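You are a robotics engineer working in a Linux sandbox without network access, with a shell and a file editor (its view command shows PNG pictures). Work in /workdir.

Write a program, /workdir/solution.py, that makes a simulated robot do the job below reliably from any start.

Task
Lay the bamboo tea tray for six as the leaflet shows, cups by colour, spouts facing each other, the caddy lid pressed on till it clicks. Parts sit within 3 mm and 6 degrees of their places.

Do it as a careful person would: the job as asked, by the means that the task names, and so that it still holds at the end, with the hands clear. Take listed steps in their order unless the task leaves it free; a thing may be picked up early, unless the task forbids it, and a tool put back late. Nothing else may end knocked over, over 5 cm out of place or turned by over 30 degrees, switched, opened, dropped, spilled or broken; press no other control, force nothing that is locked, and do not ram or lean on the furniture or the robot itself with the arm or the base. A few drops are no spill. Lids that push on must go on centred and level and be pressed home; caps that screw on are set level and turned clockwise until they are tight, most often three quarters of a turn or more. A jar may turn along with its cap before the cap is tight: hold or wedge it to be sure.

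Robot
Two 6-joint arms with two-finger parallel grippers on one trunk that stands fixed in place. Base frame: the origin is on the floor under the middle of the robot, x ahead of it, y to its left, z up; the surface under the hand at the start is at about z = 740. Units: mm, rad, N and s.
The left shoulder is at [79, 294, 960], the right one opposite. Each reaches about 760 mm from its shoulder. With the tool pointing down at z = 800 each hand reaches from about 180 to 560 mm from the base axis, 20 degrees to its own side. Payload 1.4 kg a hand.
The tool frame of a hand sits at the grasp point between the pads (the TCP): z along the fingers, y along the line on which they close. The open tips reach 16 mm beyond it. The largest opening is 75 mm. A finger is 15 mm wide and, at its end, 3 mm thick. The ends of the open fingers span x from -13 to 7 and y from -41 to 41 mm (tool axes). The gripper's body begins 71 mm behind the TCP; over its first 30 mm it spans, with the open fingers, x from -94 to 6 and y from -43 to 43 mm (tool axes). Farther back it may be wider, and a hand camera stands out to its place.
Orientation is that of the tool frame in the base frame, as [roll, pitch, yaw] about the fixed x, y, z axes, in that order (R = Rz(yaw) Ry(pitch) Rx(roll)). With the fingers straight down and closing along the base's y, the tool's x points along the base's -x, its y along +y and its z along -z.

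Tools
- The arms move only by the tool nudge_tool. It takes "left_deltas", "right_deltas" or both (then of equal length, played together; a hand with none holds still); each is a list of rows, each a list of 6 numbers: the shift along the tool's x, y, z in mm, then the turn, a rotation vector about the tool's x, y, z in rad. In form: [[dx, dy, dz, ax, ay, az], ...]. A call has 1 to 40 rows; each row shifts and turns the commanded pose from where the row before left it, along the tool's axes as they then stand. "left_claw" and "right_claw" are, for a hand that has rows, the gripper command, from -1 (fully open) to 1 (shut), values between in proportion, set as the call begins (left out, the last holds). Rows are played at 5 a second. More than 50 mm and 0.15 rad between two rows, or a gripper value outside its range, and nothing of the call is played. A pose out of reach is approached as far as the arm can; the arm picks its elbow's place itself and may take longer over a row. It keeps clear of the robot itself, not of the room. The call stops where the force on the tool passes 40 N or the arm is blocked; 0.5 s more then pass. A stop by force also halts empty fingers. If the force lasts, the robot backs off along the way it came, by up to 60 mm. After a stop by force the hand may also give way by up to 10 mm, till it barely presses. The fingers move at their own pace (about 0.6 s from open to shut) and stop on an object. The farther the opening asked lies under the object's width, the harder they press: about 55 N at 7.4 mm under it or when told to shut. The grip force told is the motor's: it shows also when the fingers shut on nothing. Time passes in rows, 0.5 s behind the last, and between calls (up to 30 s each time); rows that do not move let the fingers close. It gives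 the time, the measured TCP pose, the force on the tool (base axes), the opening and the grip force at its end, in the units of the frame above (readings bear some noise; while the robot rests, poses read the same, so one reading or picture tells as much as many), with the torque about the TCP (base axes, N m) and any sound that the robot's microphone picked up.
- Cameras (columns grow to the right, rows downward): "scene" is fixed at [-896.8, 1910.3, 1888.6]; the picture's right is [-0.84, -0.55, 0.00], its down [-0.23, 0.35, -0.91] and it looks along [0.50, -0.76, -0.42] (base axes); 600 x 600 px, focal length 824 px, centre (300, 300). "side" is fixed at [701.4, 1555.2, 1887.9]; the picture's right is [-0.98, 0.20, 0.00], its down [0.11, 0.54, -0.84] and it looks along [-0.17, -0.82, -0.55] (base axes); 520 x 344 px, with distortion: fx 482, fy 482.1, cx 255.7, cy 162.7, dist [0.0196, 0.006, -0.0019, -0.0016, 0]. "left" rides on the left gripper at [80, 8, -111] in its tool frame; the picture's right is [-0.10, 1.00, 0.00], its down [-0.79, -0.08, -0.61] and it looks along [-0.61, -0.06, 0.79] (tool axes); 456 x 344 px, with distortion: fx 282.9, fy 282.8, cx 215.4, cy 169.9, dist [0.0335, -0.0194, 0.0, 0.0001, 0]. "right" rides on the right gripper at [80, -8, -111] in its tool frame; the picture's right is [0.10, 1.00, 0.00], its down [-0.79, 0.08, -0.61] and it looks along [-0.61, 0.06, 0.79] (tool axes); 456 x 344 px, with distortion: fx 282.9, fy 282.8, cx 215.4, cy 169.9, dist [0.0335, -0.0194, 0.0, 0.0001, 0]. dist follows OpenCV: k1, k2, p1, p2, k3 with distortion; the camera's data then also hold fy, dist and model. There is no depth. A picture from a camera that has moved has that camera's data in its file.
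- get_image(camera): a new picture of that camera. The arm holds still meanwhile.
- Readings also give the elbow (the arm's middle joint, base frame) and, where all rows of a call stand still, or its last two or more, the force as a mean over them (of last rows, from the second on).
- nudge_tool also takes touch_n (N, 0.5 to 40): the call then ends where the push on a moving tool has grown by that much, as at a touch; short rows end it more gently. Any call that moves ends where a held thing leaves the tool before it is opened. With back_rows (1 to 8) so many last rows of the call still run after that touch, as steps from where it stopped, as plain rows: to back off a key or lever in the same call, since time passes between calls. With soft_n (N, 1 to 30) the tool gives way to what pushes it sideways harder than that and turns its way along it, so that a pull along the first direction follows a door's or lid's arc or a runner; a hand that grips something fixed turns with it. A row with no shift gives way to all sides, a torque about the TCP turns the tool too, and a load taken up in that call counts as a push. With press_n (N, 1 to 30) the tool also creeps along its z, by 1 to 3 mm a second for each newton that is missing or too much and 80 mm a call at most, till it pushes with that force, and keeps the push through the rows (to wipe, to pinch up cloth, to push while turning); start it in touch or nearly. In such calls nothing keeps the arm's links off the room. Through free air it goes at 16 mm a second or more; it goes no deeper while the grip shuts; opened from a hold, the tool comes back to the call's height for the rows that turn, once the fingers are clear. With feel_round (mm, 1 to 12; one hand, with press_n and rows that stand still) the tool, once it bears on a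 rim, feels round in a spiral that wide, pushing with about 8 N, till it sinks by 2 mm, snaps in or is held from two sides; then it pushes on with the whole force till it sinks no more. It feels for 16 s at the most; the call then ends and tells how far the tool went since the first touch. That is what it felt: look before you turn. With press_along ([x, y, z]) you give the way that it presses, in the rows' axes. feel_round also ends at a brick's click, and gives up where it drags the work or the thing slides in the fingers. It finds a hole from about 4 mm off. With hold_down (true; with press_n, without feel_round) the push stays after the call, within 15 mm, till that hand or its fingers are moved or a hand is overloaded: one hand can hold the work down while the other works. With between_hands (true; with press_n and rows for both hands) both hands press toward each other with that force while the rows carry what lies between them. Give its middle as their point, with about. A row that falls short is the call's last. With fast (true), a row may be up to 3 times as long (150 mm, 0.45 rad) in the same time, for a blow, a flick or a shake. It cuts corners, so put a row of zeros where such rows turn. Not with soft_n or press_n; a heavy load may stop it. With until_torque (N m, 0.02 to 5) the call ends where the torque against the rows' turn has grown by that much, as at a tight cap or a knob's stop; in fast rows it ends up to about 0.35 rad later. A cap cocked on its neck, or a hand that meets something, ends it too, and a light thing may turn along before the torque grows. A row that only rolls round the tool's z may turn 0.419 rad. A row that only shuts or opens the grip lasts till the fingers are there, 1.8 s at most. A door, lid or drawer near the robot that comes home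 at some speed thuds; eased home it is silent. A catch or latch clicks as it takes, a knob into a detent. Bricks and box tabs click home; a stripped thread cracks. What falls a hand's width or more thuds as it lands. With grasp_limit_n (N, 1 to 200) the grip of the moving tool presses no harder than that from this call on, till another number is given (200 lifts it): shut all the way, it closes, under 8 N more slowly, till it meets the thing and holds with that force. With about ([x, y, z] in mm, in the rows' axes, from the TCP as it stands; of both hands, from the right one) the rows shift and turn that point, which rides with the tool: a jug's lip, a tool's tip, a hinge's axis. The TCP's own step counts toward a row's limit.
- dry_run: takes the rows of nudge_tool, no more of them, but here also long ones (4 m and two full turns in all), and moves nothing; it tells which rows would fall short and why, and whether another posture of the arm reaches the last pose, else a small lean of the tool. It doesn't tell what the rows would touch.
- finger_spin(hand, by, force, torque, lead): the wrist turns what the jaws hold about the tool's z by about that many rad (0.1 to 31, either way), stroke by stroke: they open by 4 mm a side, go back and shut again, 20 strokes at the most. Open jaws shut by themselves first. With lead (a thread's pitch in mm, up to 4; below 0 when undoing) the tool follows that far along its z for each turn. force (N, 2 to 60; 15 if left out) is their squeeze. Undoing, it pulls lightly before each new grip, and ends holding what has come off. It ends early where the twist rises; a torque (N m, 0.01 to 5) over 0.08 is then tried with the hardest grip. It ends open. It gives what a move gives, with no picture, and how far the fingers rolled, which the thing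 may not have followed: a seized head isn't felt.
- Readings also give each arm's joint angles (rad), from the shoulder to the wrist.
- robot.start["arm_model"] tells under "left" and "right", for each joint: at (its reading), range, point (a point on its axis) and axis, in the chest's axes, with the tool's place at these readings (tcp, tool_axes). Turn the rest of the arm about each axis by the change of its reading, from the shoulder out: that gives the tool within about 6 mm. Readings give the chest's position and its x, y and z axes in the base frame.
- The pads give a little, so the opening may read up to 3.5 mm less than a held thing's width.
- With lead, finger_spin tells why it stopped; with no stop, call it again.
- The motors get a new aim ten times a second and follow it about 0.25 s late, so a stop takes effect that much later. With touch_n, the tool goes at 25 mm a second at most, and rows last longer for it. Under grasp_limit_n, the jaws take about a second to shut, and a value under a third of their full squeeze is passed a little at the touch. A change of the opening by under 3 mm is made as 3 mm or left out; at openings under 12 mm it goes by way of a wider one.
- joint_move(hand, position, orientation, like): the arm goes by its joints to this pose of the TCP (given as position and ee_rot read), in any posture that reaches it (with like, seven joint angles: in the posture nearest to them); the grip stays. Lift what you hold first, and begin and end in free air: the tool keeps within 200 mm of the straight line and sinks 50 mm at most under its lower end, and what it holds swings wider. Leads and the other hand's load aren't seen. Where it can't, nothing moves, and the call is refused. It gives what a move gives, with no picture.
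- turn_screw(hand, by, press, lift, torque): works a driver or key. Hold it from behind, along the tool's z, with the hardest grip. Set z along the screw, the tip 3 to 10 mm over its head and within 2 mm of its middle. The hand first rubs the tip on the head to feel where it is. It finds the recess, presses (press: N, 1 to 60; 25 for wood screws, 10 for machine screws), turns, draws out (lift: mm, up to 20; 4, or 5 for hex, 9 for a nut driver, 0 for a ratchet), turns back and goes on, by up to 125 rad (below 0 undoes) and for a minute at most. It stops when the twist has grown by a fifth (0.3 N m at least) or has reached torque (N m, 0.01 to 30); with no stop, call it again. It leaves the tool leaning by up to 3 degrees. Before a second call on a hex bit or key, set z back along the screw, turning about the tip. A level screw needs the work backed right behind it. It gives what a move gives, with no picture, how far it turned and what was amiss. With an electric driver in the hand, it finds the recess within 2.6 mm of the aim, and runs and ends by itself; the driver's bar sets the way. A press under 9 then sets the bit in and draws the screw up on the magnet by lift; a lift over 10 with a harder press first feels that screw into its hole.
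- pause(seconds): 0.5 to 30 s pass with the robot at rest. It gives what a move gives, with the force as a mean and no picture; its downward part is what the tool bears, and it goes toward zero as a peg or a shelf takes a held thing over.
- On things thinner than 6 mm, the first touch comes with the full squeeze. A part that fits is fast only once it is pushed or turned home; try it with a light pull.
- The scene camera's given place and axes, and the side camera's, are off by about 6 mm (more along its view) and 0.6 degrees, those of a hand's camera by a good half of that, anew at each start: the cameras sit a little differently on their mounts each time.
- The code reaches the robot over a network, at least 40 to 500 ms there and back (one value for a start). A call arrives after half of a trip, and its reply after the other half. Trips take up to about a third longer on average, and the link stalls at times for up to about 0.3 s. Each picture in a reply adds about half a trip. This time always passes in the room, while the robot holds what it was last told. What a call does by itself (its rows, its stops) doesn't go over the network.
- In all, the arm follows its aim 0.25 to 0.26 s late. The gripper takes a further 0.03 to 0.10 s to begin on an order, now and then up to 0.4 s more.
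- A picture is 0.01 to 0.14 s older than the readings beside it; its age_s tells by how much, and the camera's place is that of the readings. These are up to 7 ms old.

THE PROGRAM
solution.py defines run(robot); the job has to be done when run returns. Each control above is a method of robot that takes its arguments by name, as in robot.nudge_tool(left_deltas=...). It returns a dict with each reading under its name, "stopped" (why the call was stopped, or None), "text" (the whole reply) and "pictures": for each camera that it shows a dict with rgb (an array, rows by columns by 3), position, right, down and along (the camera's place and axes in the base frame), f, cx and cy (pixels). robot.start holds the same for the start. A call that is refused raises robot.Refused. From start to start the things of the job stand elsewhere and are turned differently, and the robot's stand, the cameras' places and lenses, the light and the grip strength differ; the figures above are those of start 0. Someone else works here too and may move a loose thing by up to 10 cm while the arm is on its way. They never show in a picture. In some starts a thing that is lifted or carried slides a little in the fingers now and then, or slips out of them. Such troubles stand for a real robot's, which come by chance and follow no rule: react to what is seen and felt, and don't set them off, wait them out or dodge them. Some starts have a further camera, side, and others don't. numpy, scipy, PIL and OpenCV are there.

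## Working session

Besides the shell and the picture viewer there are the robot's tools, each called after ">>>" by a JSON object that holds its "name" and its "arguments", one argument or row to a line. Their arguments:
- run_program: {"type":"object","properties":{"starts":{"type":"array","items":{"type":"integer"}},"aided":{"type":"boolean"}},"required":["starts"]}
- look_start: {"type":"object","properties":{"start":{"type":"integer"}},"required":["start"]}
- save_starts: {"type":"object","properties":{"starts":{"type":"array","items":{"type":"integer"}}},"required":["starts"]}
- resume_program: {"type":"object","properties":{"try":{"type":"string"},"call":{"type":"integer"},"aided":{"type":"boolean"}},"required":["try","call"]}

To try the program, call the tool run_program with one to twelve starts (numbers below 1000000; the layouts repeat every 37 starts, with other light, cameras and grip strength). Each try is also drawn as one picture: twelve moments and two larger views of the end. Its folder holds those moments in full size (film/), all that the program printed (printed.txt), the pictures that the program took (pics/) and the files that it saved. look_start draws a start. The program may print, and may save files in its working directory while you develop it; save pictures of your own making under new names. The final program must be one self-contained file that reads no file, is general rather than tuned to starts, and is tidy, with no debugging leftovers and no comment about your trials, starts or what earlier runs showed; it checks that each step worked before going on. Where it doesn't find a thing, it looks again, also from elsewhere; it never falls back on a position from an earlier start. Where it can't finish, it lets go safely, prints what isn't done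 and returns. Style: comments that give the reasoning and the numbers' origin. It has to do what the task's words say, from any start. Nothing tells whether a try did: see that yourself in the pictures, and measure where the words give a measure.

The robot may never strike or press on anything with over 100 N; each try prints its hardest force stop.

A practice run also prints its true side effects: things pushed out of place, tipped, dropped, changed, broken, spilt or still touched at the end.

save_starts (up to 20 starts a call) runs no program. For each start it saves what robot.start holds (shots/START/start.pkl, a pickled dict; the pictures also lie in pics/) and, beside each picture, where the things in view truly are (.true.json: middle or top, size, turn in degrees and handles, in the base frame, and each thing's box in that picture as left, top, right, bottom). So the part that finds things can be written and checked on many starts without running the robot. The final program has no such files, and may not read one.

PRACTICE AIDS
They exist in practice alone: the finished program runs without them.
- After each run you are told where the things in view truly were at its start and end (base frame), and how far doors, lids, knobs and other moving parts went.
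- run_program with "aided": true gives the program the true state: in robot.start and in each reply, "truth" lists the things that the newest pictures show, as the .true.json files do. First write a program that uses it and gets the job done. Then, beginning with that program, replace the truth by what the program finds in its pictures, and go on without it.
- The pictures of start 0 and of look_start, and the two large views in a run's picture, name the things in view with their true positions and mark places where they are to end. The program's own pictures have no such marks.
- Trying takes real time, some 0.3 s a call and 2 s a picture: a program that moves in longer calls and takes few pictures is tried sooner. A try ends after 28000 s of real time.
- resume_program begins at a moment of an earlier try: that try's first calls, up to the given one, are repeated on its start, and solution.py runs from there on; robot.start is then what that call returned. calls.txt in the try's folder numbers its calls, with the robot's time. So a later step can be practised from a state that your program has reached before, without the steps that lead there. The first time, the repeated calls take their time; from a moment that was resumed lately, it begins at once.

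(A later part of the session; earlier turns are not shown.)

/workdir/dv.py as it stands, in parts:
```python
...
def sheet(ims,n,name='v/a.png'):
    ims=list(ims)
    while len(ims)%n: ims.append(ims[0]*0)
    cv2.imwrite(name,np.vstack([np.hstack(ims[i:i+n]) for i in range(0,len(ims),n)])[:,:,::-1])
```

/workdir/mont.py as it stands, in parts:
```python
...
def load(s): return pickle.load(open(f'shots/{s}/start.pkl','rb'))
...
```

```bash
cd /workdir && ls && cat src/10_geometry.py
```

```text
base.py
cal.pkl
dv.py
e1.py
e2.py
e3.py
e4.py
lf.py
mont.py
ortho.py
pics
runs
shots
solution.py
src
start0
t1.py
t2.py
t3.py
t4.py
t5.py
tr.py
v
import math
from collections import namedtuple

import cv2
import numpy as np

# ---------------------------------------------------------------------------
# Geometry. Poses are 4x4 matrices in the base frame; units are mm and rad.
# ---------------------------------------------------------------------------

TABLE = 740.0
UP = np.array([0.0, 0.0, 1.0])


def rot(vector):
    return cv2.Rodrigues(np.asarray(vector, float))[0]


def turn_of(matrix):
    """Rotation vector of a rotation matrix (exact for small turns too)."""
    sine = 0.5 * np.array([matrix[2, 1] - matrix[1, 2], matrix[0, 2] - matrix[2, 0],
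                           matrix[1, 0] - matrix[0, 1]])
    size = np.linalg.norm(sine)
    angle = math.atan2(size, 0.5 * (np.trace(matrix) - 1))
    if angle > 3.0:
        return cv2.Rodrigues(np.ascontiguousarray(matrix))[0].ravel()
    return sine * (angle / size if size > 1e-12 else 1.0)


def rpy(roll, pitch, yaw):
    return rot([0, 0, yaw]) @ rot([0, pitch, 0]) @ rot([roll, 0, 0])


def pose(place=(0, 0, 0), axes=None):
    result = np.eye(4)
    result[:3, 3] = place
    if axes is not None:
        result[:3, :3] = axes
    return result


def upright(place, yaw=0.0):
    return pose(place, rot([0, 0, yaw]))


def inverse(a):
    return pose(-a[:3, 3] @ a[:3, :3], a[:3, :3].T)


def apply(a, points):
    return np.asarray(points, float) @ a[:3, :3].T + a[:3, 3]


def shifted(a, shift):
    return pose(a[:3, 3] + shift, a[:3, :3])


def blend(a, b, share):
    turn = turn_of(a[:3, :3].T @ b[:3, :3])
    return pose(a[:3, 3] + share * (b[:3, 3] - a[:3, 3]), a[:3, :3] @ rot(share * turn))


def yaw_of(a):
    return math.atan2(a[1, 0], a[0, 0])


def lean_of(a):
    return math.acos(min(1.0, a[2, 2]))


def wrap(angle):
    return (angle + math.pi) % (2 * math.pi) - math.pi


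def flat_distance(a, b):
    return math.hypot(a[0, 3] - b[0, 3], a[1, 3] - b[1, 3])


def tool_pose(place, heading, tilt):
    """Fingers down, the camera looking along `heading`, tips tilted forward by `tilt`."""
    return pose(place, rpy(0, -tilt, heading) @ np.diag([-1.0, 1.0, -1.0]))


def circle(count):
    angles = np.arange(count) * 2 * math.pi / count
    return np.stack([np.cos(angles), np.sin(angles), 0 * angles], 1)


class Unknown:
    """A vector that is estimated from pictures, with its prior mean and spread."""

    def __init__(self, spread):
        self.spread = np.array(spread, float)
        self.value = np.zeros(len(spread))
        self.mean = np.zeros(len(spread))


class Trouble(Exception):
    """A step did not go as planned; the caller looks again and retries."""
```

```bash
cd /workdir && cat src/20_arm.py && cat e4.py && cat dv.py
```

```text
# ---------------------------------------------------------------------------
# The arms. Joint vectors are (azimuth, shoulder, elbow, pitch, side, roll).
# ---------------------------------------------------------------------------

# Link lengths, from robot.start["arm_model"].
SHOULDER_OUT, UPPER_ARM, FOREARM, WRIST_LINK, FOREARM_KINK = 20.0, 264.0, 252.2, 74.0, 0.24
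WRIST_IN_TOOL = np.array([-44.0, 0.0, -166.3])
# The joints' ranges, less a margin for their zero errors and for friction.
JOINT_LOW = np.array([-2.0, -1.0, 0.58, -1.40, -1.30, -1.90])
JOINT_HIGH = np.array([2.0, 1.9, 2.90, 1.44, 1.30, 1.90])
# How far a joint's command leads before friction lets it move, measured with
# slow steps to and fro. The shoulder's share grows with the load on it.
FRICTION = np.array([0.0038, 0.0155, 0.0100, 0.0075, 0.0065, 0.0065])
LEVERS = np.array([450.0, 450.0, 350.0, 240.0, 170.0, 60.0])  # mm at the tips per rad
OPENING = 75.0


class Arm:
    """One arm: its kinematics, their calibration, and moves that allow for friction."""

    def __init__(self, robot, name):
        self.robot, self.name = robot, name
        self.sign = 1 if name == "left" else -1
        self.base = np.array([60.0, 300.0 * self.sign, 960.0])
        # The camera's place in the tool frame, as the robot reports it.
        self.told_mount = pose([80.4, 7.9 * self.sign, -110.75 - 0.85 * self.sign],
                               rpy(-0.6587, 0, math.pi / 2 + 0.0976 * self.sign))
        self.mount_error = Unknown([3.0, 2.5, 3.5, 0.004, 0.004, 0.004])
        # Six zero errors, then the sag of shoulder, elbow and both wrist joints.
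        self.joint_error = Unknown([0.03] * 6 + [0.01] * 4)
        self.local_error = np.zeros(6)  # what the latest picture added to these
        self.lead = np.zeros(6)  # command minus reading, joint by joint
        self.heard = ""
        self.take_reading(robot.start)

    def forward(self, q):
        azimuth, shoulder, elbow, pitch, side, roll = q
        upper = math.pi / 2 - shoulder
        fore = upper - elbow + FOREARM_KINK
        tilt = math.pi - shoulder - elbow - pitch
        out = (SHOULDER_OUT + UPPER_ARM * math.cos(upper) + FOREARM * math.cos(fore)
               + WRIST_LINK * math.sin(tilt))
        up = UPPER_ARM * math.sin(upper) + FOREARM * math.sin(fore) - WRIST_LINK * math.cos(tilt)
        axes = (rot([0, 0, azimuth]) @ rot([0, -tilt, 0]) @ rot([side, 0, 0])
                @ rot([0, 0, -roll])) * [-1, 1, -1]
        wrist = self.base + [out * math.cos(azimuth), out * math.sin(azimuth), up]
        return pose(wrist - axes @ WRIST_IN_TOOL, axes)

    def joints(self, tool):
        """Inverse kinematics; beyond the reach the elbow comes out straight."""
        x, y, z = tool[:3, 3] + tool[:3, :3] @ WRIST_IN_TOOL - self.base
        azimuth = math.atan2(y, x)
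        cos, sin = math.cos(azimuth), math.sin(azimuth)
        (bx, by, bz), (fx, fy, fz) = tool[:3, 0], tool[:3, 2]
        side = math.asin(max(-1.0, min(1.0, fy * cos - fx * sin)))
        tilt = math.atan2(fx * cos + fy * sin, -fz)
        out = math.hypot(x, y) - WRIST_LINK * math.sin(tilt) - SHOULDER_OUT
        up = z + WRIST_LINK * math.cos(tilt)
        bend = math.acos(max(-1.0, min(1.0, (out * out + up * up - UPPER_ARM ** 2 - FOREARM ** 2)
                                       / (2 * UPPER_ARM * FOREARM))))
        shoulder = math.pi / 2 - math.atan2(up, out) - math.atan2(
            FOREARM * math.sin(bend), UPPER_ARM + FOREARM * math.cos(bend))
        elbow = bend + FOREARM_KINK
        ahead = -(bx * cos + by * sin) * math.cos(tilt) - bz * math.sin(tilt)
        roll = math.atan2((by * cos - bx * sin) / max(math.cos(side), 1e-6), ahead)
        return np.array([azimuth, shoulder, elbow, math.pi - tilt - shoulder - elbow, side, roll])

    def reaches(self, tool, margin=0.0):
        q = self.joints(tool)
        return bool(np.all(q > JOINT_LOW + margin) and np.all(q < JOINT_HIGH - margin))

    def error_at(self, q):
        """True joint angles minus read ones: zero errors, and sag in step with the weight's lever."""
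        value = self.joint_error.value
        fore = math.sin(q[1] + q[2] - FOREARM_KINK)
        hand = math.sin(q[1] + q[2] + q[3])
        loads = [math.sin(q[1]) + 0.6 * fore + 0.2 * hand - 1.0, fore + 0.3 * hand - 1.0,
                 hand - 0.3, math.sin(q[4])]
        return value[:6] + np.concatenate([[0], value[6:] * loads, [0]])

    def mount(self):
        error = self.mount_error.value
        return pose(self.told_mount[:3, 3] + error[:3], rot(error[3:]) @ self.told_mount[:3, :3])

    def tool(self):
        """Where the tool truly is, as far as is known."""
        return self.forward(self.q + self.error_at(self.q) + self.local_error)

    def reading_for(self, tool):
        true = self.joints(tool) - self.local_error
        return true - self.error_at(true - self.error_at(true))

    def take_reading(self, reply):
        self.q = self.joints(pose(reply[self.name + "_position"], rpy(*reply[self.name + "_ee_rot"])))
        self.width = reply[self.name + "_width"]
        self.force = np.array(reply[self.name + "_wrist_force"])

    def friction(self, q):
        band = FRICTION.copy()
        band[1] *= 0.6 + 0.7 * math.sin(max(q[1], 0.0))
        return band

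    def play(self, commands, start, **options):
        """Send commanded joint vectors as rows; `start` is the command as it stands."""
        rows, last = [], self.forward(start)
        for command in commands:
            goal = self.forward(command)
            step = inverse(last) @ goal
            parts = 1 + int(max(np.linalg.norm(step[:3, 3]) / 49, np.linalg.norm(turn_of(step[:3, :3])) / 0.147))
            for between in [blend(last, goal, (i + 1) / parts) for i in range(parts)]:
                step = inverse(last) @ between
                rows.append([*step[:3, 3].tolist(), *turn_of(step[:3, :3]).tolist()])
                last = between
        options = {self.name + "_claw" if key == "claw" else key: value for key, value in options.items()}
        for first in range(0, len(rows), 40):
            reply = self.robot.nudge_tool(**{self.name + "_deltas": rows[first:first + 40]}, **options)
            self.take_reading(reply)
            self.heard = reply["text"]
            if reply["stopped"] or "out of reach" in reply["text"]:
                return False
        return True

    def follow(self, tools, touching=False, **options):
        """Move through these tool poses, one row each; False if the robot stopped early.

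        Each joint's command leads by its friction in the way the joint is to go.
        When `touching`, the lead beyond friction is a spring's load against the
        thing touched, and is kept so that the next move takes it off again."""
        before, start = self.q, self.q + self.lead
        lead, anchor, commands = self.lead, self.q, []
        for tool in tools:
            goal = self.reading_for(tool)
            band = self.friction(goal)
            moving = np.abs(goal - anchor) * LEVERS > 0.3
            lead = np.where(moving, np.sign(goal - anchor) * band, np.clip(lead, -band, band))
            anchor = np.where(moving, goal, anchor)
            commands.append(goal + lead)
        completed = self.play(commands, start, **options)
        if not completed:
            self.lead = np.zeros(6)
        elif touching:
            self.lead = commands[-1] - self.q
        else:
            went_along = (self.q - before) * np.sign(lead) > 0.004
            self.lead = np.where(went_along, lead, np.clip(commands[-1] - self.q, -band, band))
        return completed

    def glide(self, waypoints, pace=40.0, **options):
        """Move along straight pieces through the waypoints, easing off at the end."""
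        tools, last = [], self.tool()
        for goal in waypoints:
            turn = np.linalg.norm(turn_of(last[:3, :3].T @ goal[:3, :3]))
            length = max(np.linalg.norm(goal[:3, 3] - last[:3, 3]), 320 * turn)
            parts = 1 + int(length / pace)
            tools += [blend(last, goal, (i + 1) / parts) for i in range(parts)]
            if goal is waypoints[-1] and length / parts > 8:
                tools.insert(-1, blend(last, goal, 1 - 0.2 / parts))
            last = goal
        return self.follow(tools, **options)

    def settle(self, goal, within, tries=4):
        """Creep to a pose until the readings are `within` mm of it sideways."""
        for _ in range(tries):
            now = self.tool()
            miss = goal[:3, 3] - now[:3, 3]
            if (math.hypot(miss[0], miss[1]) < within and abs(miss[2]) < 1.5 * within
                    and np.linalg.norm(turn_of(now[:3, :3].T @ goal[:3, :3])) < 0.015):
                return True
            self.glide([goal], pace=15)
        return False

    def grip(self, width, rows=2, **options):
        """Set the fingers' opening with the arm's command at rest."""
        command = self.q + self.lead
        self.play([command] * rows, command, claw=claw_for(width), **options)
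        self.lead = command - self.q


def claw_for(width):
    return float(np.clip(1 - 2 * width / OPENING, -1, 1))


import pickle
SURVEY=[((300,140,965),-0.55,0.05,75),((340,-30,900),-0.25,0.3,75),((440,130,920),-1.3,0.1,75),
        ((520,190,915),0.9,0.2,13),((480,290,920),0.0,0.25,13),((320,320,970),0.0,0.05,13),((310,190,960),1.25,0.0,13)]
def run(robot):
    np.set_printoptions(precision=1,suppress=True,linewidth=200)
    arms=[Arm(robot,'left'),Arm(robot,'right')];log=[]
    def park(a): return tool_pose((270,330*a.sign,950),0,0.1)
    arms[1].glide([park(arms[1])])
    for a in arms:
        log.append(dict(h=a.name,pic=robot.start['pictures'][a.name],w=robot.start[a.name+'_width']))
        for (x,y,z),hd,t,w in SURVEY:
            g=tool_pose((x,y*a.sign,z),hd*a.sign,t)
            ok=a.glide([g],claw=claw_for(w));e=a.tool()[:3,3]-g[:3,3]
            r=robot.get_image(camera=a.name)
            log.append(dict(h=a.name,pic=r['pictures'][a.name],w=a.width,q=a.q,lead=a.lead,e=e))
            if not ok: print(a.name,'short',x,y,z)
        a.glide([park(a)])
    pickle.dump(log,open('log.pkl','wb'))
# development helpers
from base import *
from scipy.optimize import least_squares
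from scipy import ndimage as ndi
MP={'left':np.array([80.4,7.9,-111.6]),'right':np.array([80.4,-7.9,-109.9])}
MR={'left':R_of([-.6587,0,np.pi/2+.0976]),'right':R_of([-.6587,0,np.pi/2-.0976])}
class Pic:
    def __init__(s,r,h):
        p=r['pictures'][h];s.h=h;s.rgb=p['rgb'];s.p=p
        s.pos=np.array(p['position']);U,_,V=np.linalg.svd(np.array([p['right'],p['down'],p['along']]).T);s.R=U@V
        s.pos0,s.R0=s.pos.copy(),s.R.copy()
        s.Rt=s.R@MR[h].T;s.tcp=s.pos-s.Rt@MP[h];s.q=ik(h,s.tcp,s.Rt)
        s.log=np.log(cv2.GaussianBlur(s.rgb.astype('f4'),(0,0),0.7)+12)
    def proj(s,X,pos=None,R=None):
        c=(X-(s.pos if pos is None else pos))@(s.R if R is None else R)
        xy=c[...,:2]/np.maximum(c[...,2:],1);r2=np.minimum((xy**2).sum(-1,keepdims=True),1.5);k=s.p['dist']
        return xy*(1+k[0]*r2+k[1]*r2*r2)*[s.p['f'],s.p['fy']]+[s.p['cx'],s.p['cy']]
    def ray(s,uv):
        xy=(np.array(uv,float)-[s.p['cx'],s.p['cy']])/s.p['f'];x=xy.copy();k=s.p['dist']
        for _ in range(4): r2=(x**2).sum(-1,keepdims=True);x=xy/(1+k[0]*r2+k[1]*r2*r2)
        return np.concatenate([x,np.ones_like(x[...,:1])],-1)@s.R.T
def samp(im,uv):
    sh=uv.shape[:-1];uv=uv.reshape(sh[0],-1,2).astype('f4')
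    return cv2.remap(im,uv[...,0],uv[...,1],cv2.INTER_CUBIC,borderMode=cv2.BORDER_REPLICATE).reshape(*sh,*im.shape[2:])
def fingermask(pics):
    m=np.max([p.rgb.max(2) for p in pics],0)
    return m
def show(pic,pts,k=3,crop=None):
    im=cv2.resize((255*(pic.rgb/255.)**0.75).astype('u1'),None,fx=k,fy=k,interpolation=cv2.INTER_CUBIC)
    for uv,c in pts:
        for u in uv:
            if np.all(np.abs(u)<2000): cv2.circle(im,tuple(np.round(((u+.5)*k-.5)*8).astype(int).tolist()),8,c,-1,cv2.LINE_AA,3)
    if crop is not None:
        x,y,w=[int(a) for a in crop];im=cv2.copyMakeBorder(im,*[400*k]*4,0)[(y+400-w//2)*k:(y+400+w//2)*k,(x+400-w//2)*k:(x+400+w//2)*k]
    return cv2.rotate(im,cv2.ROTATE_180)
def sheet(ims,n,name='v/a.png'):
    ims=list(ims)
    while len(ims)%n: ims.append(ims[0]*0)
    cv2.imwrite(name,np.vstack([np.hstack(ims[i:i+n]) for i in range(0,len(ims),n)])[:,:,::-1])
```

```bash
cd /workdir && cat t1.py t2.py t4.py tr.py && python3 -c "
from dv import *
import pickle
L=pickle.load(open('runs/008_start1/log.pkl','rb'))
sheet([cv2.rotate(l['pic']['rgb'],cv2.ROTATE_180) for l in L],4)
"
```

```text
from dv import *
L=pickle.load(open('runs/005_start0/log.pkl','rb'))
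pics=[Pic(r,r['cam']) for r in L]
masks={}
for h in('left','right'):
    m=np.percentile([p.rgb.max(2) for p in pics if p.h==h],80,axis=0)<80
    masks[h]=cv2.dilate(m.astype('u1'),np.ones((7,7)))
names='rimw zr zd zf zo'.split()
g0=dict(rimw=7,zr=25,zd=20,zf=15,zo=20)
rec=[(-94,-96,18),(0,-96,18),(94,-96,18),(-90,-14,18),(0,-14,18),(90,-14,18),(-86,82,22),(30,82,19),(114,102,22)]
G=np.array([g0[n] for n in names]+list(np.ravel(rec)),float)
TP=np.array([410,-7,740.]);TR=rv([0,0,np.radians(-93)])
def model(G,c):
    # c camera in tray frame. returns points, outward dirs (towards brighter side), kind
    rimw,zr,zd,zf,zo=G[:5];P=[];T=[];K=[]
    for ax,sg in((0,1),(0,-1),(1,1),(1,-1)):
        half=(150,138)[ax];oth=(138,150)[ax];t=np.arange(-oth+12,oth-11,5.)
        for inner in(0,1):
            d=half-inner*rimw;n=np.zeros(3);n[ax]=sg*(1-2*inner)
            facing=(c[ax]-sg*(half-inner*7))*n[ax]>0
            X=np.zeros((len(t),3));X[:,ax]=sg*d;X[:,1-ax]=t;X[:,2]=((zd if inner else zo) if facing else zr)
            P.append(X);T.append(np.tile(np.cross(n,[0,0,1]),(len(t),1)));K+=[inner+2*facing]*len(t)
    a=np.arange(36)*np.pi/18;e=np.c_[np.cos(a),np.sin(a),0*a]
    for j,(x,y,r) in enumerate(G[5:].reshape(-1,3)):
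        v=c-[rec[j][0],rec[j][1],20];f=e@v/np.linalg.norm(v)
        m=f<-0.3
        P.append(e[m]*r+[x,y,zd]);T.append(np.cross(e[m],[0,0,1]));K+=[4]*m.sum()
        P.append(e[m]*r+[x,y,zf]);T.append(-np.cross(e[m],[0,0,1]));K+=[5]*m.sum()
        m=f>0.05
        P.append(e[m]*r+[x,y,zd]);T.append(-np.cross(e[m],[0,0,1]));K+=[6]*m.sum()
    return np.vstack(P)@TR.T+TP,np.vstack(T)@TR.T,np.array(K)
def search(pic,X,T,Lr):
    uv=pic.proj(X);t=pic.proj(X+T*.5)-uv;t/=np.linalg.norm(t,axis=1,keepdims=True)+1e-9;n=np.c_[t[:,1],-t[:,0]]
    s=np.arange(-Lr-1,Lr+1.01,.5)
    pts=uv[:,None,None]+s[None,:,None,None]*n[:,None,None]+np.array([-1.5,0,1.5])[None,None,:,None]*t[:,None,None]
    pr=samp(pic.log,pts).mean(2).mean(-1)
    g=pr[:,2:]-pr[:,:-2];s=s[1:-1]
    k=np.argmax(g*np.exp(-.5*(s/Lr)**2),1);k=np.clip(k,1,len(s)-2);i=np.arange(len(k))
    for _ in range(2): k=np.clip(k+(g[i,k+1]>g[i,k])-1*(g[i,k-1]>g[i,k]),1,len(s)-2)
    a,b,c=g[i,k-1],g[i,k],g[i,k+1];off=s[k]+.25*np.clip((a-c)/(a-2*b+c-1e-9),-2,2)
    m=uv+n*off[:,None];H,W=pic.rgb.shape[:2]
    good=(b>0.025)&(uv[:,0]>3)&(uv[:,0]<W-4)&(uv[:,1]>3)&(uv[:,1]<H-4)&((X-pic.pos)@pic.R[:,2]>30)
    mi=np.clip(np.round(m).astype(int),0,[W-1,H-1]);good&=masks[pic.h][mi[:,1],mi[:,0]]==0
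    return m,n,good
def fitpic(pic,G,Ls):
    for Lr in Ls:
        X,T,K=model(G,(pic.pos-TP)@TR);m,n,g=search(pic,X,T,Lr)
        if Lr>4: g&=K<4
        def res(x):
            pos,R=pic.pos+x[:3],rv(x[3:]/300)@pic.R
            return np.r_[((pic.proj(X[g],pos,R)-m[g])*n[g]).sum(1),(pos-pic.pos0)*.05,Rot.from_matrix(R@pic.R0.T).as_rotvec()*10]
        r=least_squares(res,np.zeros(6),loss='cauchy',f_scale=max(Lr/6,.3));pic.pos=pic.pos+r.x[:3];pic.R=rv(r.x[3:]/300)@pic.R
    return np.median(np.abs(r.fun)),g.sum()
if __name__=='__main__':
    cal=pics[:28]
    for p in cal: print(fitpic(p,G,(24,16,10,6,4,3)),end=' ')
    sheet([show(p,[(p.proj(model(G,(p.pos-TP)@TR)[0]),(255,255,0))],1) for p in cal[::2]+cal[1:4:2]],4)
from t1 import *
from scipy.sparse import lil_matrix
def fitpic(pic,G,Ls):
    for Lr in Ls:
        X,T,K=model(G,(pic.pos-TP)@TR);m,n,g=search(pic,X,T,Lr)
        if Lr>8: g&=K<4
        w=Lr/3
        def res(x):
            pos,R=pic.pos+x[:3],rv(x[3:]/300)@pic.R
            e=((pic.proj(X[g],pos,R)-m[g])*n[g]).sum(1)/w
            return np.r_[np.sign(e)*np.sqrt(np.log1p(e*e)),(pos-pic.pos0)*.3,Rot.from_matrix(R@pic.R0.T).as_rotvec()*30]
        r=least_squares(res,np.zeros(6));pic.pos=pic.pos+r.x[:3];pic.R=rv(r.x[3:]/300)@pic.R
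cal=pics[:28]
for p in cal: fitpic(p,G,(24,16,12,8,6,4))
for it,Lr in enumerate((6,5,4,3,3,2,2,2)):
    M=[]
    for p in cal:
        c=(p.pos-TP)@TR;X,T,K=model(G,c);m,n,g=search(p,X,T,Lr)
        dX=np.stack([model(G+np.eye(len(G))[j],c)[0]-X for j in range(len(G))],-1)
        M.append((X[g],dX[g],m[g],n[g],K[g]))
    N=len(G)+6*len(cal);H=np.eye(N)*1e-3;b=np.zeros(N);H[1,1]+=1e6;E=[]
    for i,(p,(X,dX,m,n,K)) in enumerate(zip(cal,M)):
        f=lambda X,x:((p.proj(X,p.pos+x[:3],rv(x[3:]/300)@p.R)-m)*n).sum(1)
        e=f(X,np.zeros(6));J=np.c_[np.array([(f(X+dX[...,j]*.01,np.zeros(6))-e)/.01 for j in range(len(G))]).T,np.array([(f(X,np.eye(6)[j]*.01)-e)/.01 for j in range(6)]).T]
        w=1/(1+(e/(Lr/5))**2);ix=np.r_[:len(G),len(G)+6*i:len(G)+6*i+6]
        H[np.ix_(ix,ix)]+=J.T@(J*w[:,None]);b[ix]-=J.T@(e*w);E.append(np.median(abs(e)))
    x=np.linalg.solve(H,b);G=G+x[:len(G)]
    for i,p in enumerate(cal):
        d=x[len(G)+6*i:][:6];p.pos=p.pos+d[:3];p.R=rv(d[3:]/300)@p.R
print(G[:5],'\n',G[5:].reshape(-1,3),np.array(E))
for p in cal:
    Rt=p.R@MR[p.h].T;tcp=p.pos-Rt@MP[p.h]
    print(p.h[0],p.q,'dtcp',tcp-p.tcp,'drot tool',np.degrees(Rot.from_matrix(p.Rt.T@Rt).as_rotvec()),'dq',np.degrees(ik(p.h,tcp,Rt)-p.q) if ik(p.h,tcp,Rt) is not None else None)
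pickle.dump((G,[(p.pos,p.R) for p in cal]),open('cal.pkl','wb'))
from dv import *
L=pickle.load(open('runs/006_start0/log.pkl','rb'))[:12]
def mk(r,h):
    p=Pic(r,h);p.pos=MP[h].copy();p.R=MR[h].copy();p.w=r[h+'_width'];return p
pics=[mk(r,r['cam']) for r in L]
def tri(obs,sg=-1):
    A=0;b=0
    for i,uv in obs:
        p=pics[i];r=p.ray(uv);r/=np.linalg.norm(r);o=p.pos-[0,sg*p.w/2,0];M=np.eye(3)-np.outer(r,r);A=A+M;b=b+M@o
    return np.linalg.solve(A,b)
print(tri([(0,(136,143)),(2,(170,140)),(4,(207,136.5))]),tri([(0,(15.5,273)),(2,(71.5,269)),(4,(132,263.5))]),tri([(0,(74.5,271)),(2,(132,267.5))]),tri([(0,(119,176)),(2,(153,174)),(4,(192.5,171))]))
print(tri([(0,(283,130)),(2,(248.5,133)),(4,(211,136.5))],1),tri([(0,(423,276)),(2,(357,280))],1),tri([(0,(386,221)),(2,(333.5,230))],1))
p=pics[0]
for uv in((144.5,160),(145,190),(145,240),(143,302)):
    r=p.ray(uv);print(p.pos+r*(-37.5+1.7-p.pos[1])/r[1])
for p in pics:p.key=(0,p.h)
for s in range(1,24):
    d=pickle.load(open(f'shots/{s}/start.pkl','rb'))
    for h in('left','right'):
        p=mk(d,h);p.key=(s,h);pics.append(p)
ZA=np.array([14,7,0,-6,-20,-35,-44.]);ZB=np.array([10,2,-7,-18,-30,-42.])
A=np.array([[5,2.7],[5,4.5],[3,7],[2,9],[2,15],[2,20],[2,23]],float)
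B=np.array([[-6,0],[-10,0],[-17,0],[-26,0],[-35,0],[-45,0]],float)
G=np.r_[A.ravel(),B.ravel(),15.5]
def model(G,w):
    A=G[:14].reshape(-1,2);B=G[14:26].reshape(-1,2);P=[];T=[]
    for sg in(-1,1):
        for V,Z,pol in((A,ZA,1),(B,ZB,-1)):
            if pol<0 and w<30: continue
            V3=np.c_[V[:,0],sg*(V[:,1]+w/2),Z]
            for a,b in zip(V3,V3[1:]):
                t=np.array([.17,.5,.83])[:,None];P.append(a+(b-a)*t);T.append(np.tile((b-a)/np.linalg.norm(b-a)*pol*sg,(3,1)))
        P.append(np.array([[5,sg*(1.2+w/2),G[26]]]*3));T.append(np.array([[0,1.,0]]*3))
    return np.vstack(P),np.vstack(T)
def search(pic,X,T,Lr):
    uv=pic.proj(X);t=pic.proj(X+T*.5)-uv;t/=np.linalg.norm(t,axis=1,keepdims=True)+1e-9;n=np.c_[t[:,1],-t[:,0]]
    s=np.arange(-Lr-1,Lr+1.01,.5)
    pts=uv[:,None,None]+s[None,:,None,None]*n[:,None,None]+np.array([-.7,0,.7])[None,None,:,None]*t[:,None,None]
    pr=samp(cv2.GaussianBlur(pic.rgb.astype('f4'),(0,0),.6),pts).mean(2).mean(-1)
    g=pr[:,2:]-pr[:,:-2];s=s[1:-1]
    k=np.argmax(g*np.exp(-.5*(s/Lr)**2),1);k=np.clip(k,1,len(s)-2);i=np.arange(len(k))
    for _ in range(2): k=np.clip(k+(g[i,k+1]>g[i,k])-1*(g[i,k-1]>g[i,k]),1,len(s)-2)
    a,b,c=g[i,k-1],g[i,k],g[i,k+1];off=s[k]+.25*np.clip((a-c)/(a-2*b+c-1e-9),-2,2)
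    return uv+n*off[:,None],n,b>6
keys=sorted({p.key for p in pics});mt={k:np.zeros(6) for k in keys}
for it,Lr in enumerate((16,14,12,10,8,6,5,4,3,3,2,2,2,2)):
    N=len(G)+6*len(keys);H=np.eye(N)*(1e3 if it<2 else .05);b=np.zeros(N);E=[]
    for j,k in enumerate(keys):
        ix=len(G)+6*j+np.arange(6);w=np.array([1/3.5**2]*3+[1/1.**2]*3)*(Lr/3)**2;H[ix,ix]=w;b[ix]=-w*mt[k]
    for p in pics:
        x0=mt[p.key];p.pos=MP[p.h]+x0[:3];p.R=rv(x0[3:]/160)@MR[p.h]
        X,T=model(G,p.w);m,n,g=search(p,X,T,Lr)
        f=lambda X,x:((p.proj(X,p.pos+x[:3],rv(x[3:]/160)@p.R)-m)*n).sum(1)
        e=f(X,np.zeros(6));J=np.c_[np.array([(f(model(G+np.eye(len(G))[j]*.01,p.w)[0],np.zeros(6))-e)/.01 for j in range(len(G))]).T,np.array([(f(X,np.eye(6)[j]*.01)-e)/.01 for j in range(6)]).T]
        w=g/(1+(e/(Lr/5))**2)*(3 if p.key[0]==0 else 1);j=keys.index(p.key);ix=np.r_[:len(G),len(G)+6*j:len(G)+6*j+6]
        H[np.ix_(ix,ix)]+=J.T@(J*w[:,None]);b[ix]-=J.T@(e*w);E.append(np.median(abs(e[g])))
    for j in (15,17,19): H[j,j]+=1e3;b[j]-=1e3*G[j]
    x=np.linalg.solve(H,b);G=G+x[:len(G)]
    for j,k in enumerate(keys): mt[k]+=x[len(G)+6*j:][:6]
print(np.c_[G[:14].reshape(-1,2),ZA],'\n',np.c_[G[14:26].reshape(-1,2),ZB],G[26],np.array(E))
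for h in('left','right'):
    M=np.array([mt[k] for k in keys if k[1]==h]);print(h,M.mean(0),M.std(0),abs(M).max(0),mt[0,h])
sheet([show(p,[(p.proj(model(G,p.w)[0]),(255,255,0))],1)[:230] for p in pics[:6:2]+pics[12:52:8]],4)
import json,glob,sys
for s in sys.argv[1:]:
    seen={}
    for f in glob.glob(f'shots/{s}/pics/*.true.json'):
        for t in json.load(open(f))['things']:
            seen[(t['name'],tuple(t['centre']))]=t
    print('start',s)
    for k in sorted(seen):
        t=seen[k]; print('  ',{a:b for a,b in t.items() if a!='box'})
```

View /workdir/v/a.png

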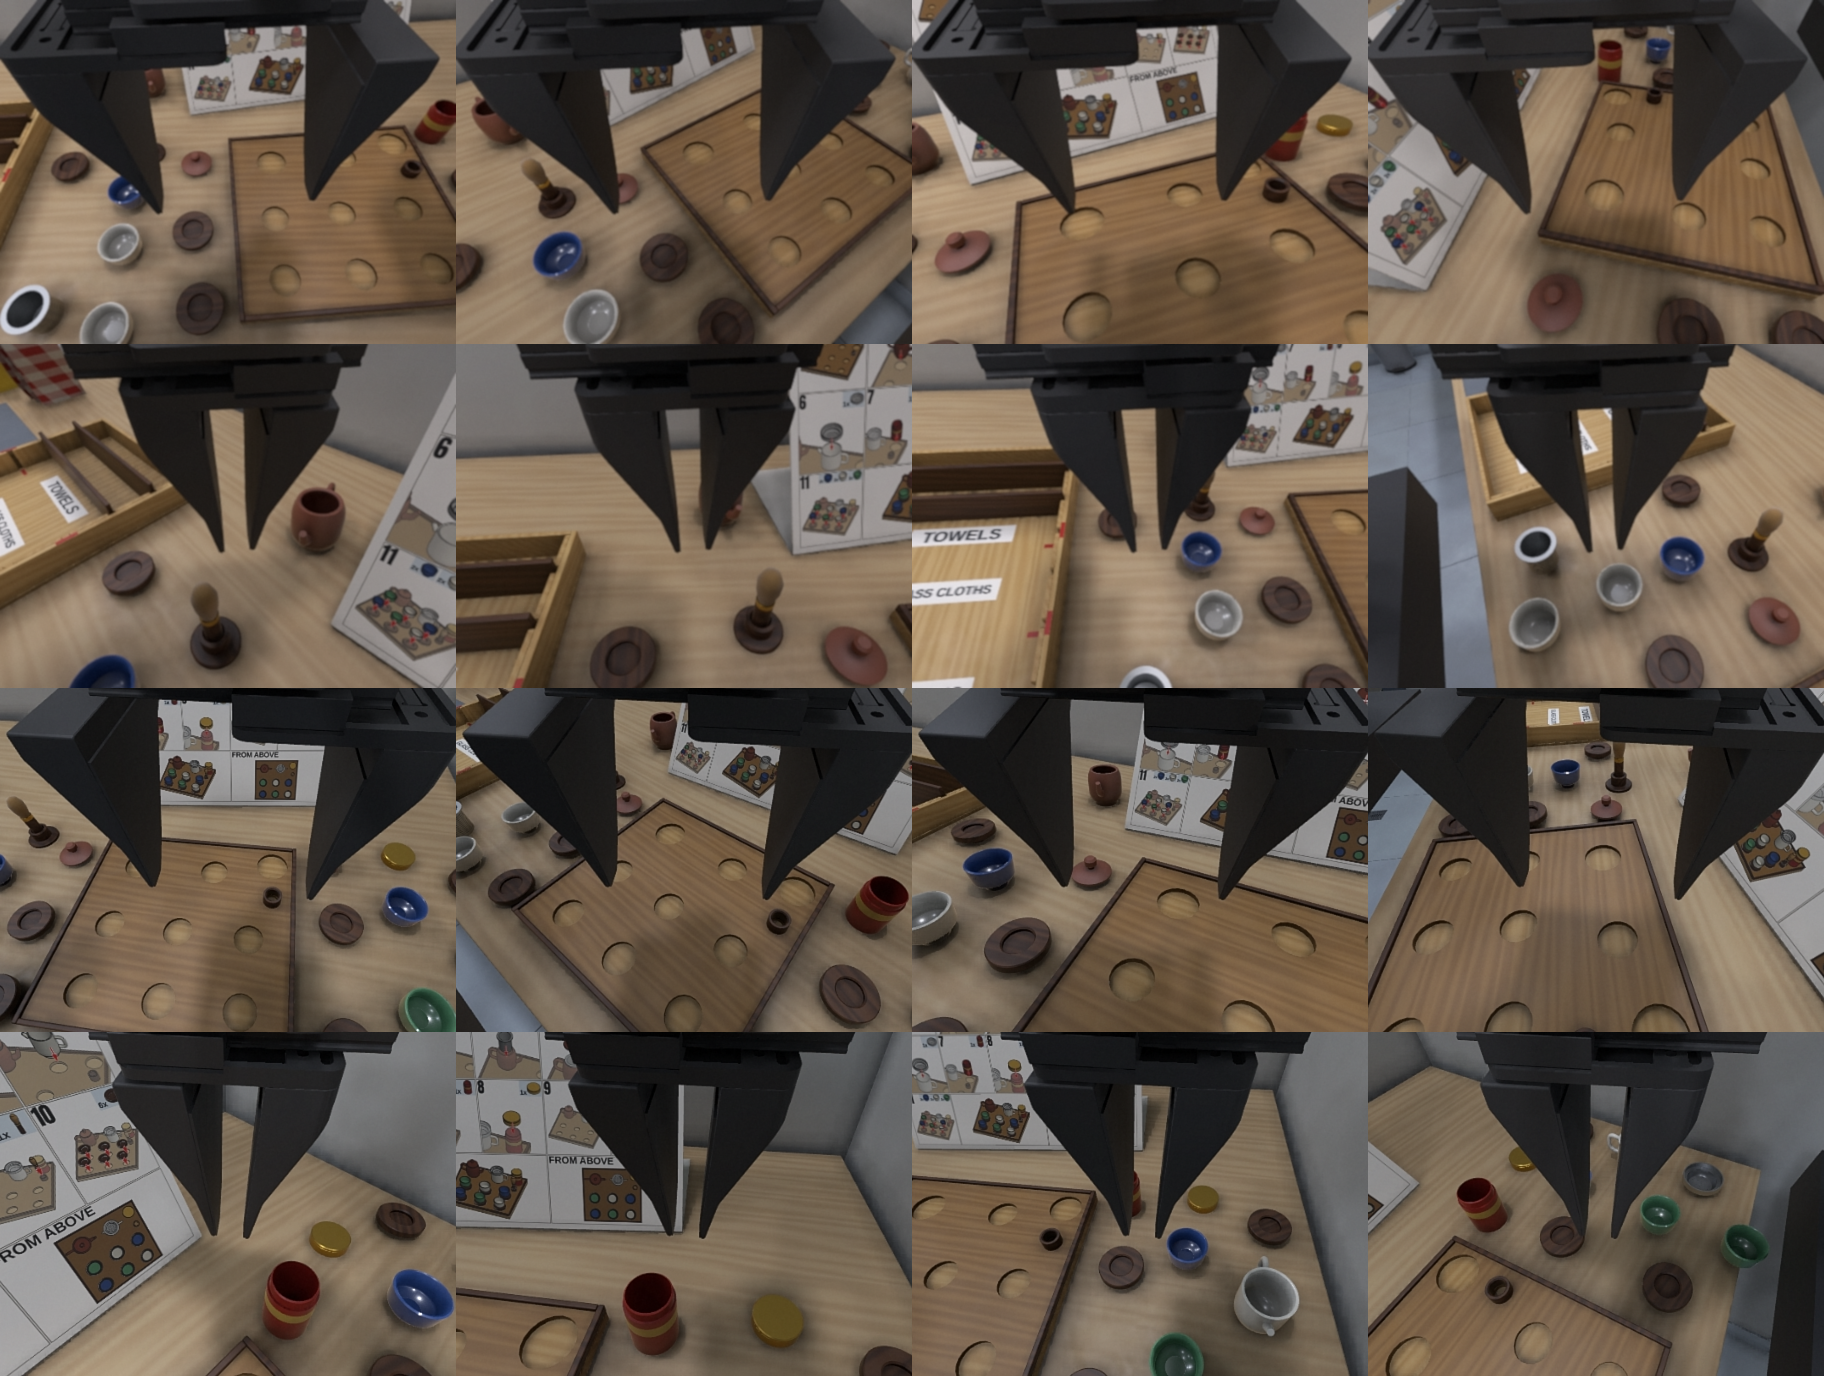

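```bash
cd /workdir && python3 -c "
from dv import *
import pickle
ims=[]
for s in (2,5,6,11,12,13,16,17,20,21,23,1):
    L=pickle.load(open(f'runs/008_start{s}/log.pkl','rb'))
    ims.append(cv2.resize(cv2.rotate(L[14 if s%2 else 6]['pic']['rgb'],cv2.ROTATE_180),None,fx=.7,fy=.7,interpolation=cv2.INTER_AREA))
sheet(ims,4)
print({k:v for k,v in L[3]['pic'].items() if k!='rgb'}, cv2.__version__)
L=pickle.load(open('runs/005_start0/log.pkl','rb'))
print([ (r['cam'][0],r['tag']) for r in L[28:]])
"; python3 tr.py 0 | cut -c1-170
```

```text
{'position': array([ 422.3,  220. , 1024.8]), 'right': array([0.98, 0.17, 0.01]), 'down': array([ 0.12, -0.72,  0.69]), 'along': array([ 0.13, -0.67, -0.73]), 'f': 282.9, 'cx': 215.4, 'cy': 169.9, 'fy': 282.8, 'dist': array([ 0.03, -0.02,  0.  ,  0.  ,  0.  ]), 'model': 'radial', 'age_s': 0.022} 4.12.0
[('l', 'pot'), ('l', 'pot'), ('l', 'inf'), ('l', 'inf'), ('l', 'lid'), ('l', 'lid'), ('l', 'cup'), ('l', 'cup'), ('l', 'stand'), ('l', 'stand'), ('l', 'brush'), ('l', 'brush'), ('r', 'pitcher'), ('r', 'pitcher'), ('r', 'strainer'), ('r', 'strainer'), ('r', 'caddy'), ('r', 'caddy'), ('r', 'clid'), ('r', 'clid'), ('r', 'green'), ('r', 'green')]
start 0
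   {'name': 'bamboo tea tray', 'centre': [410.0, -7.0, 759.0], 'size': [300.0, 276.0, 38.0], 'yaw': -93.0, 'tilt': 0, 'foot_top_z': [740.0, 778.0]}
   {'name': 'blue tea cup', 'centre': [465.0, 278.0, 758.0], 'size': [50.0, 50.0, 36.0], 'yaw': -85.0, 'tilt': 0, 'foot_top_z': [740.0, 776.0]}
   {'name': 'blue tea cup', 'centre': [500.0, -293.0, 758.0], 'size': [50.0, 50.0, 36.0], 'yaw': -90.0, 'tilt': 0, 'foot_top_z': [740.0, 776.0]}
   {'name': 'clay teapot', 'centre': [425.0, 388.0, 771.0], 'size': [113.0, 60.0, 62.0], 'yaw': 16.0, 'tilt': 0, 'foot_top_z': [740.0, 802.0]}
   {'name': 'cup stand', 'centre': [292.0, -222.0, 748.0], 'size': [56.0, 56.0, 17.0], 'yaw': -31.0, 'tilt': 0, 'foot_top_z': [740.0, 757.0]}
   {'name': 'cup stand', 'centre': [296.0, 208.0, 748.0], 'size': [56.0, 56.0, 17.0], 'yaw': 172.0, 'tilt': 0, 'foot_top_z': [740.0, 757.0]}
   {'name': 'cup stand', 'centre': [397.0, -211.0, 748.0], 'size': [56.0, 56.0, 17.0], 'yaw': -91.0, 'tilt': 0, 'foot_top_z': [740.0, 757.0]}
   {'name': 'cup stand', 'centre': [409.0, 195.0, 748.0], 'size': [56.0, 56.0, 17.0], 'yaw': -91.0, 'tilt': 0, 'foot_top_z': [740.0, 757.0]}
   {'name': 'cup stand', 'centre': [490.0, -218.0, 748.0], 'size': [56.0, 56.0, 17.0], 'yaw': -94.0, 'tilt': 0, 'foot_top_z': [740.0, 757.0]}
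   {'name': 'cup stand', 'centre': [491.0, 198.0, 748.0], 'size': [56.0, 56.0, 17.0], 'yaw': -86.0, 'tilt': 0, 'foot_top_z': [740.0, 757.0]}
   {'name': 'green tea cup', 'centre': [328.0, -315.0, 758.0], 'size': [50.0, 50.0, 36.0], 'yaw': 147.0, 'tilt': 0, 'foot_top_z': [740.0, 776.0]}
   {'name': 'green tea cup', 'centre': [410.0, -292.0, 758.0], 'size': [50.0, 50.0, 36.0], 'yaw': 169.0, 'tilt': 0, 'foot_top_z': [740.0, 776.0]}
   {'name': 'tea infuser', 'centre': [308.0, 416.0, 762.0], 'size': [49.0, 49.0, 44.0], 'yaw': -95.0, 'tilt': 0, 'foot_top_z': [740.0, 784.0]}
   {'name': 'teapot lid', 'centre': [581.0, 226.0, 755.0], 'size': [50.0, 50.0, 31.0], 'yaw': -87.0, 'tilt': 0, 'foot_top_z': [740.0, 771.0]}
   {'name': 'white tea cup', 'centre': [287.0, 294.0, 758.0], 'size': [50.0, 50.0, 36.0], 'yaw': -109.0, 'tilt': 0, 'foot_top_z': [740.0, 776.0]}
   {'name': 'white tea cup', 'centre': [395.0, 297.0, 758.0], 'size': [50.0, 50.0, 36.0], 'yaw': -95.0, 'tilt': 0, 'foot_top_z': [740.0, 776.0]}
```

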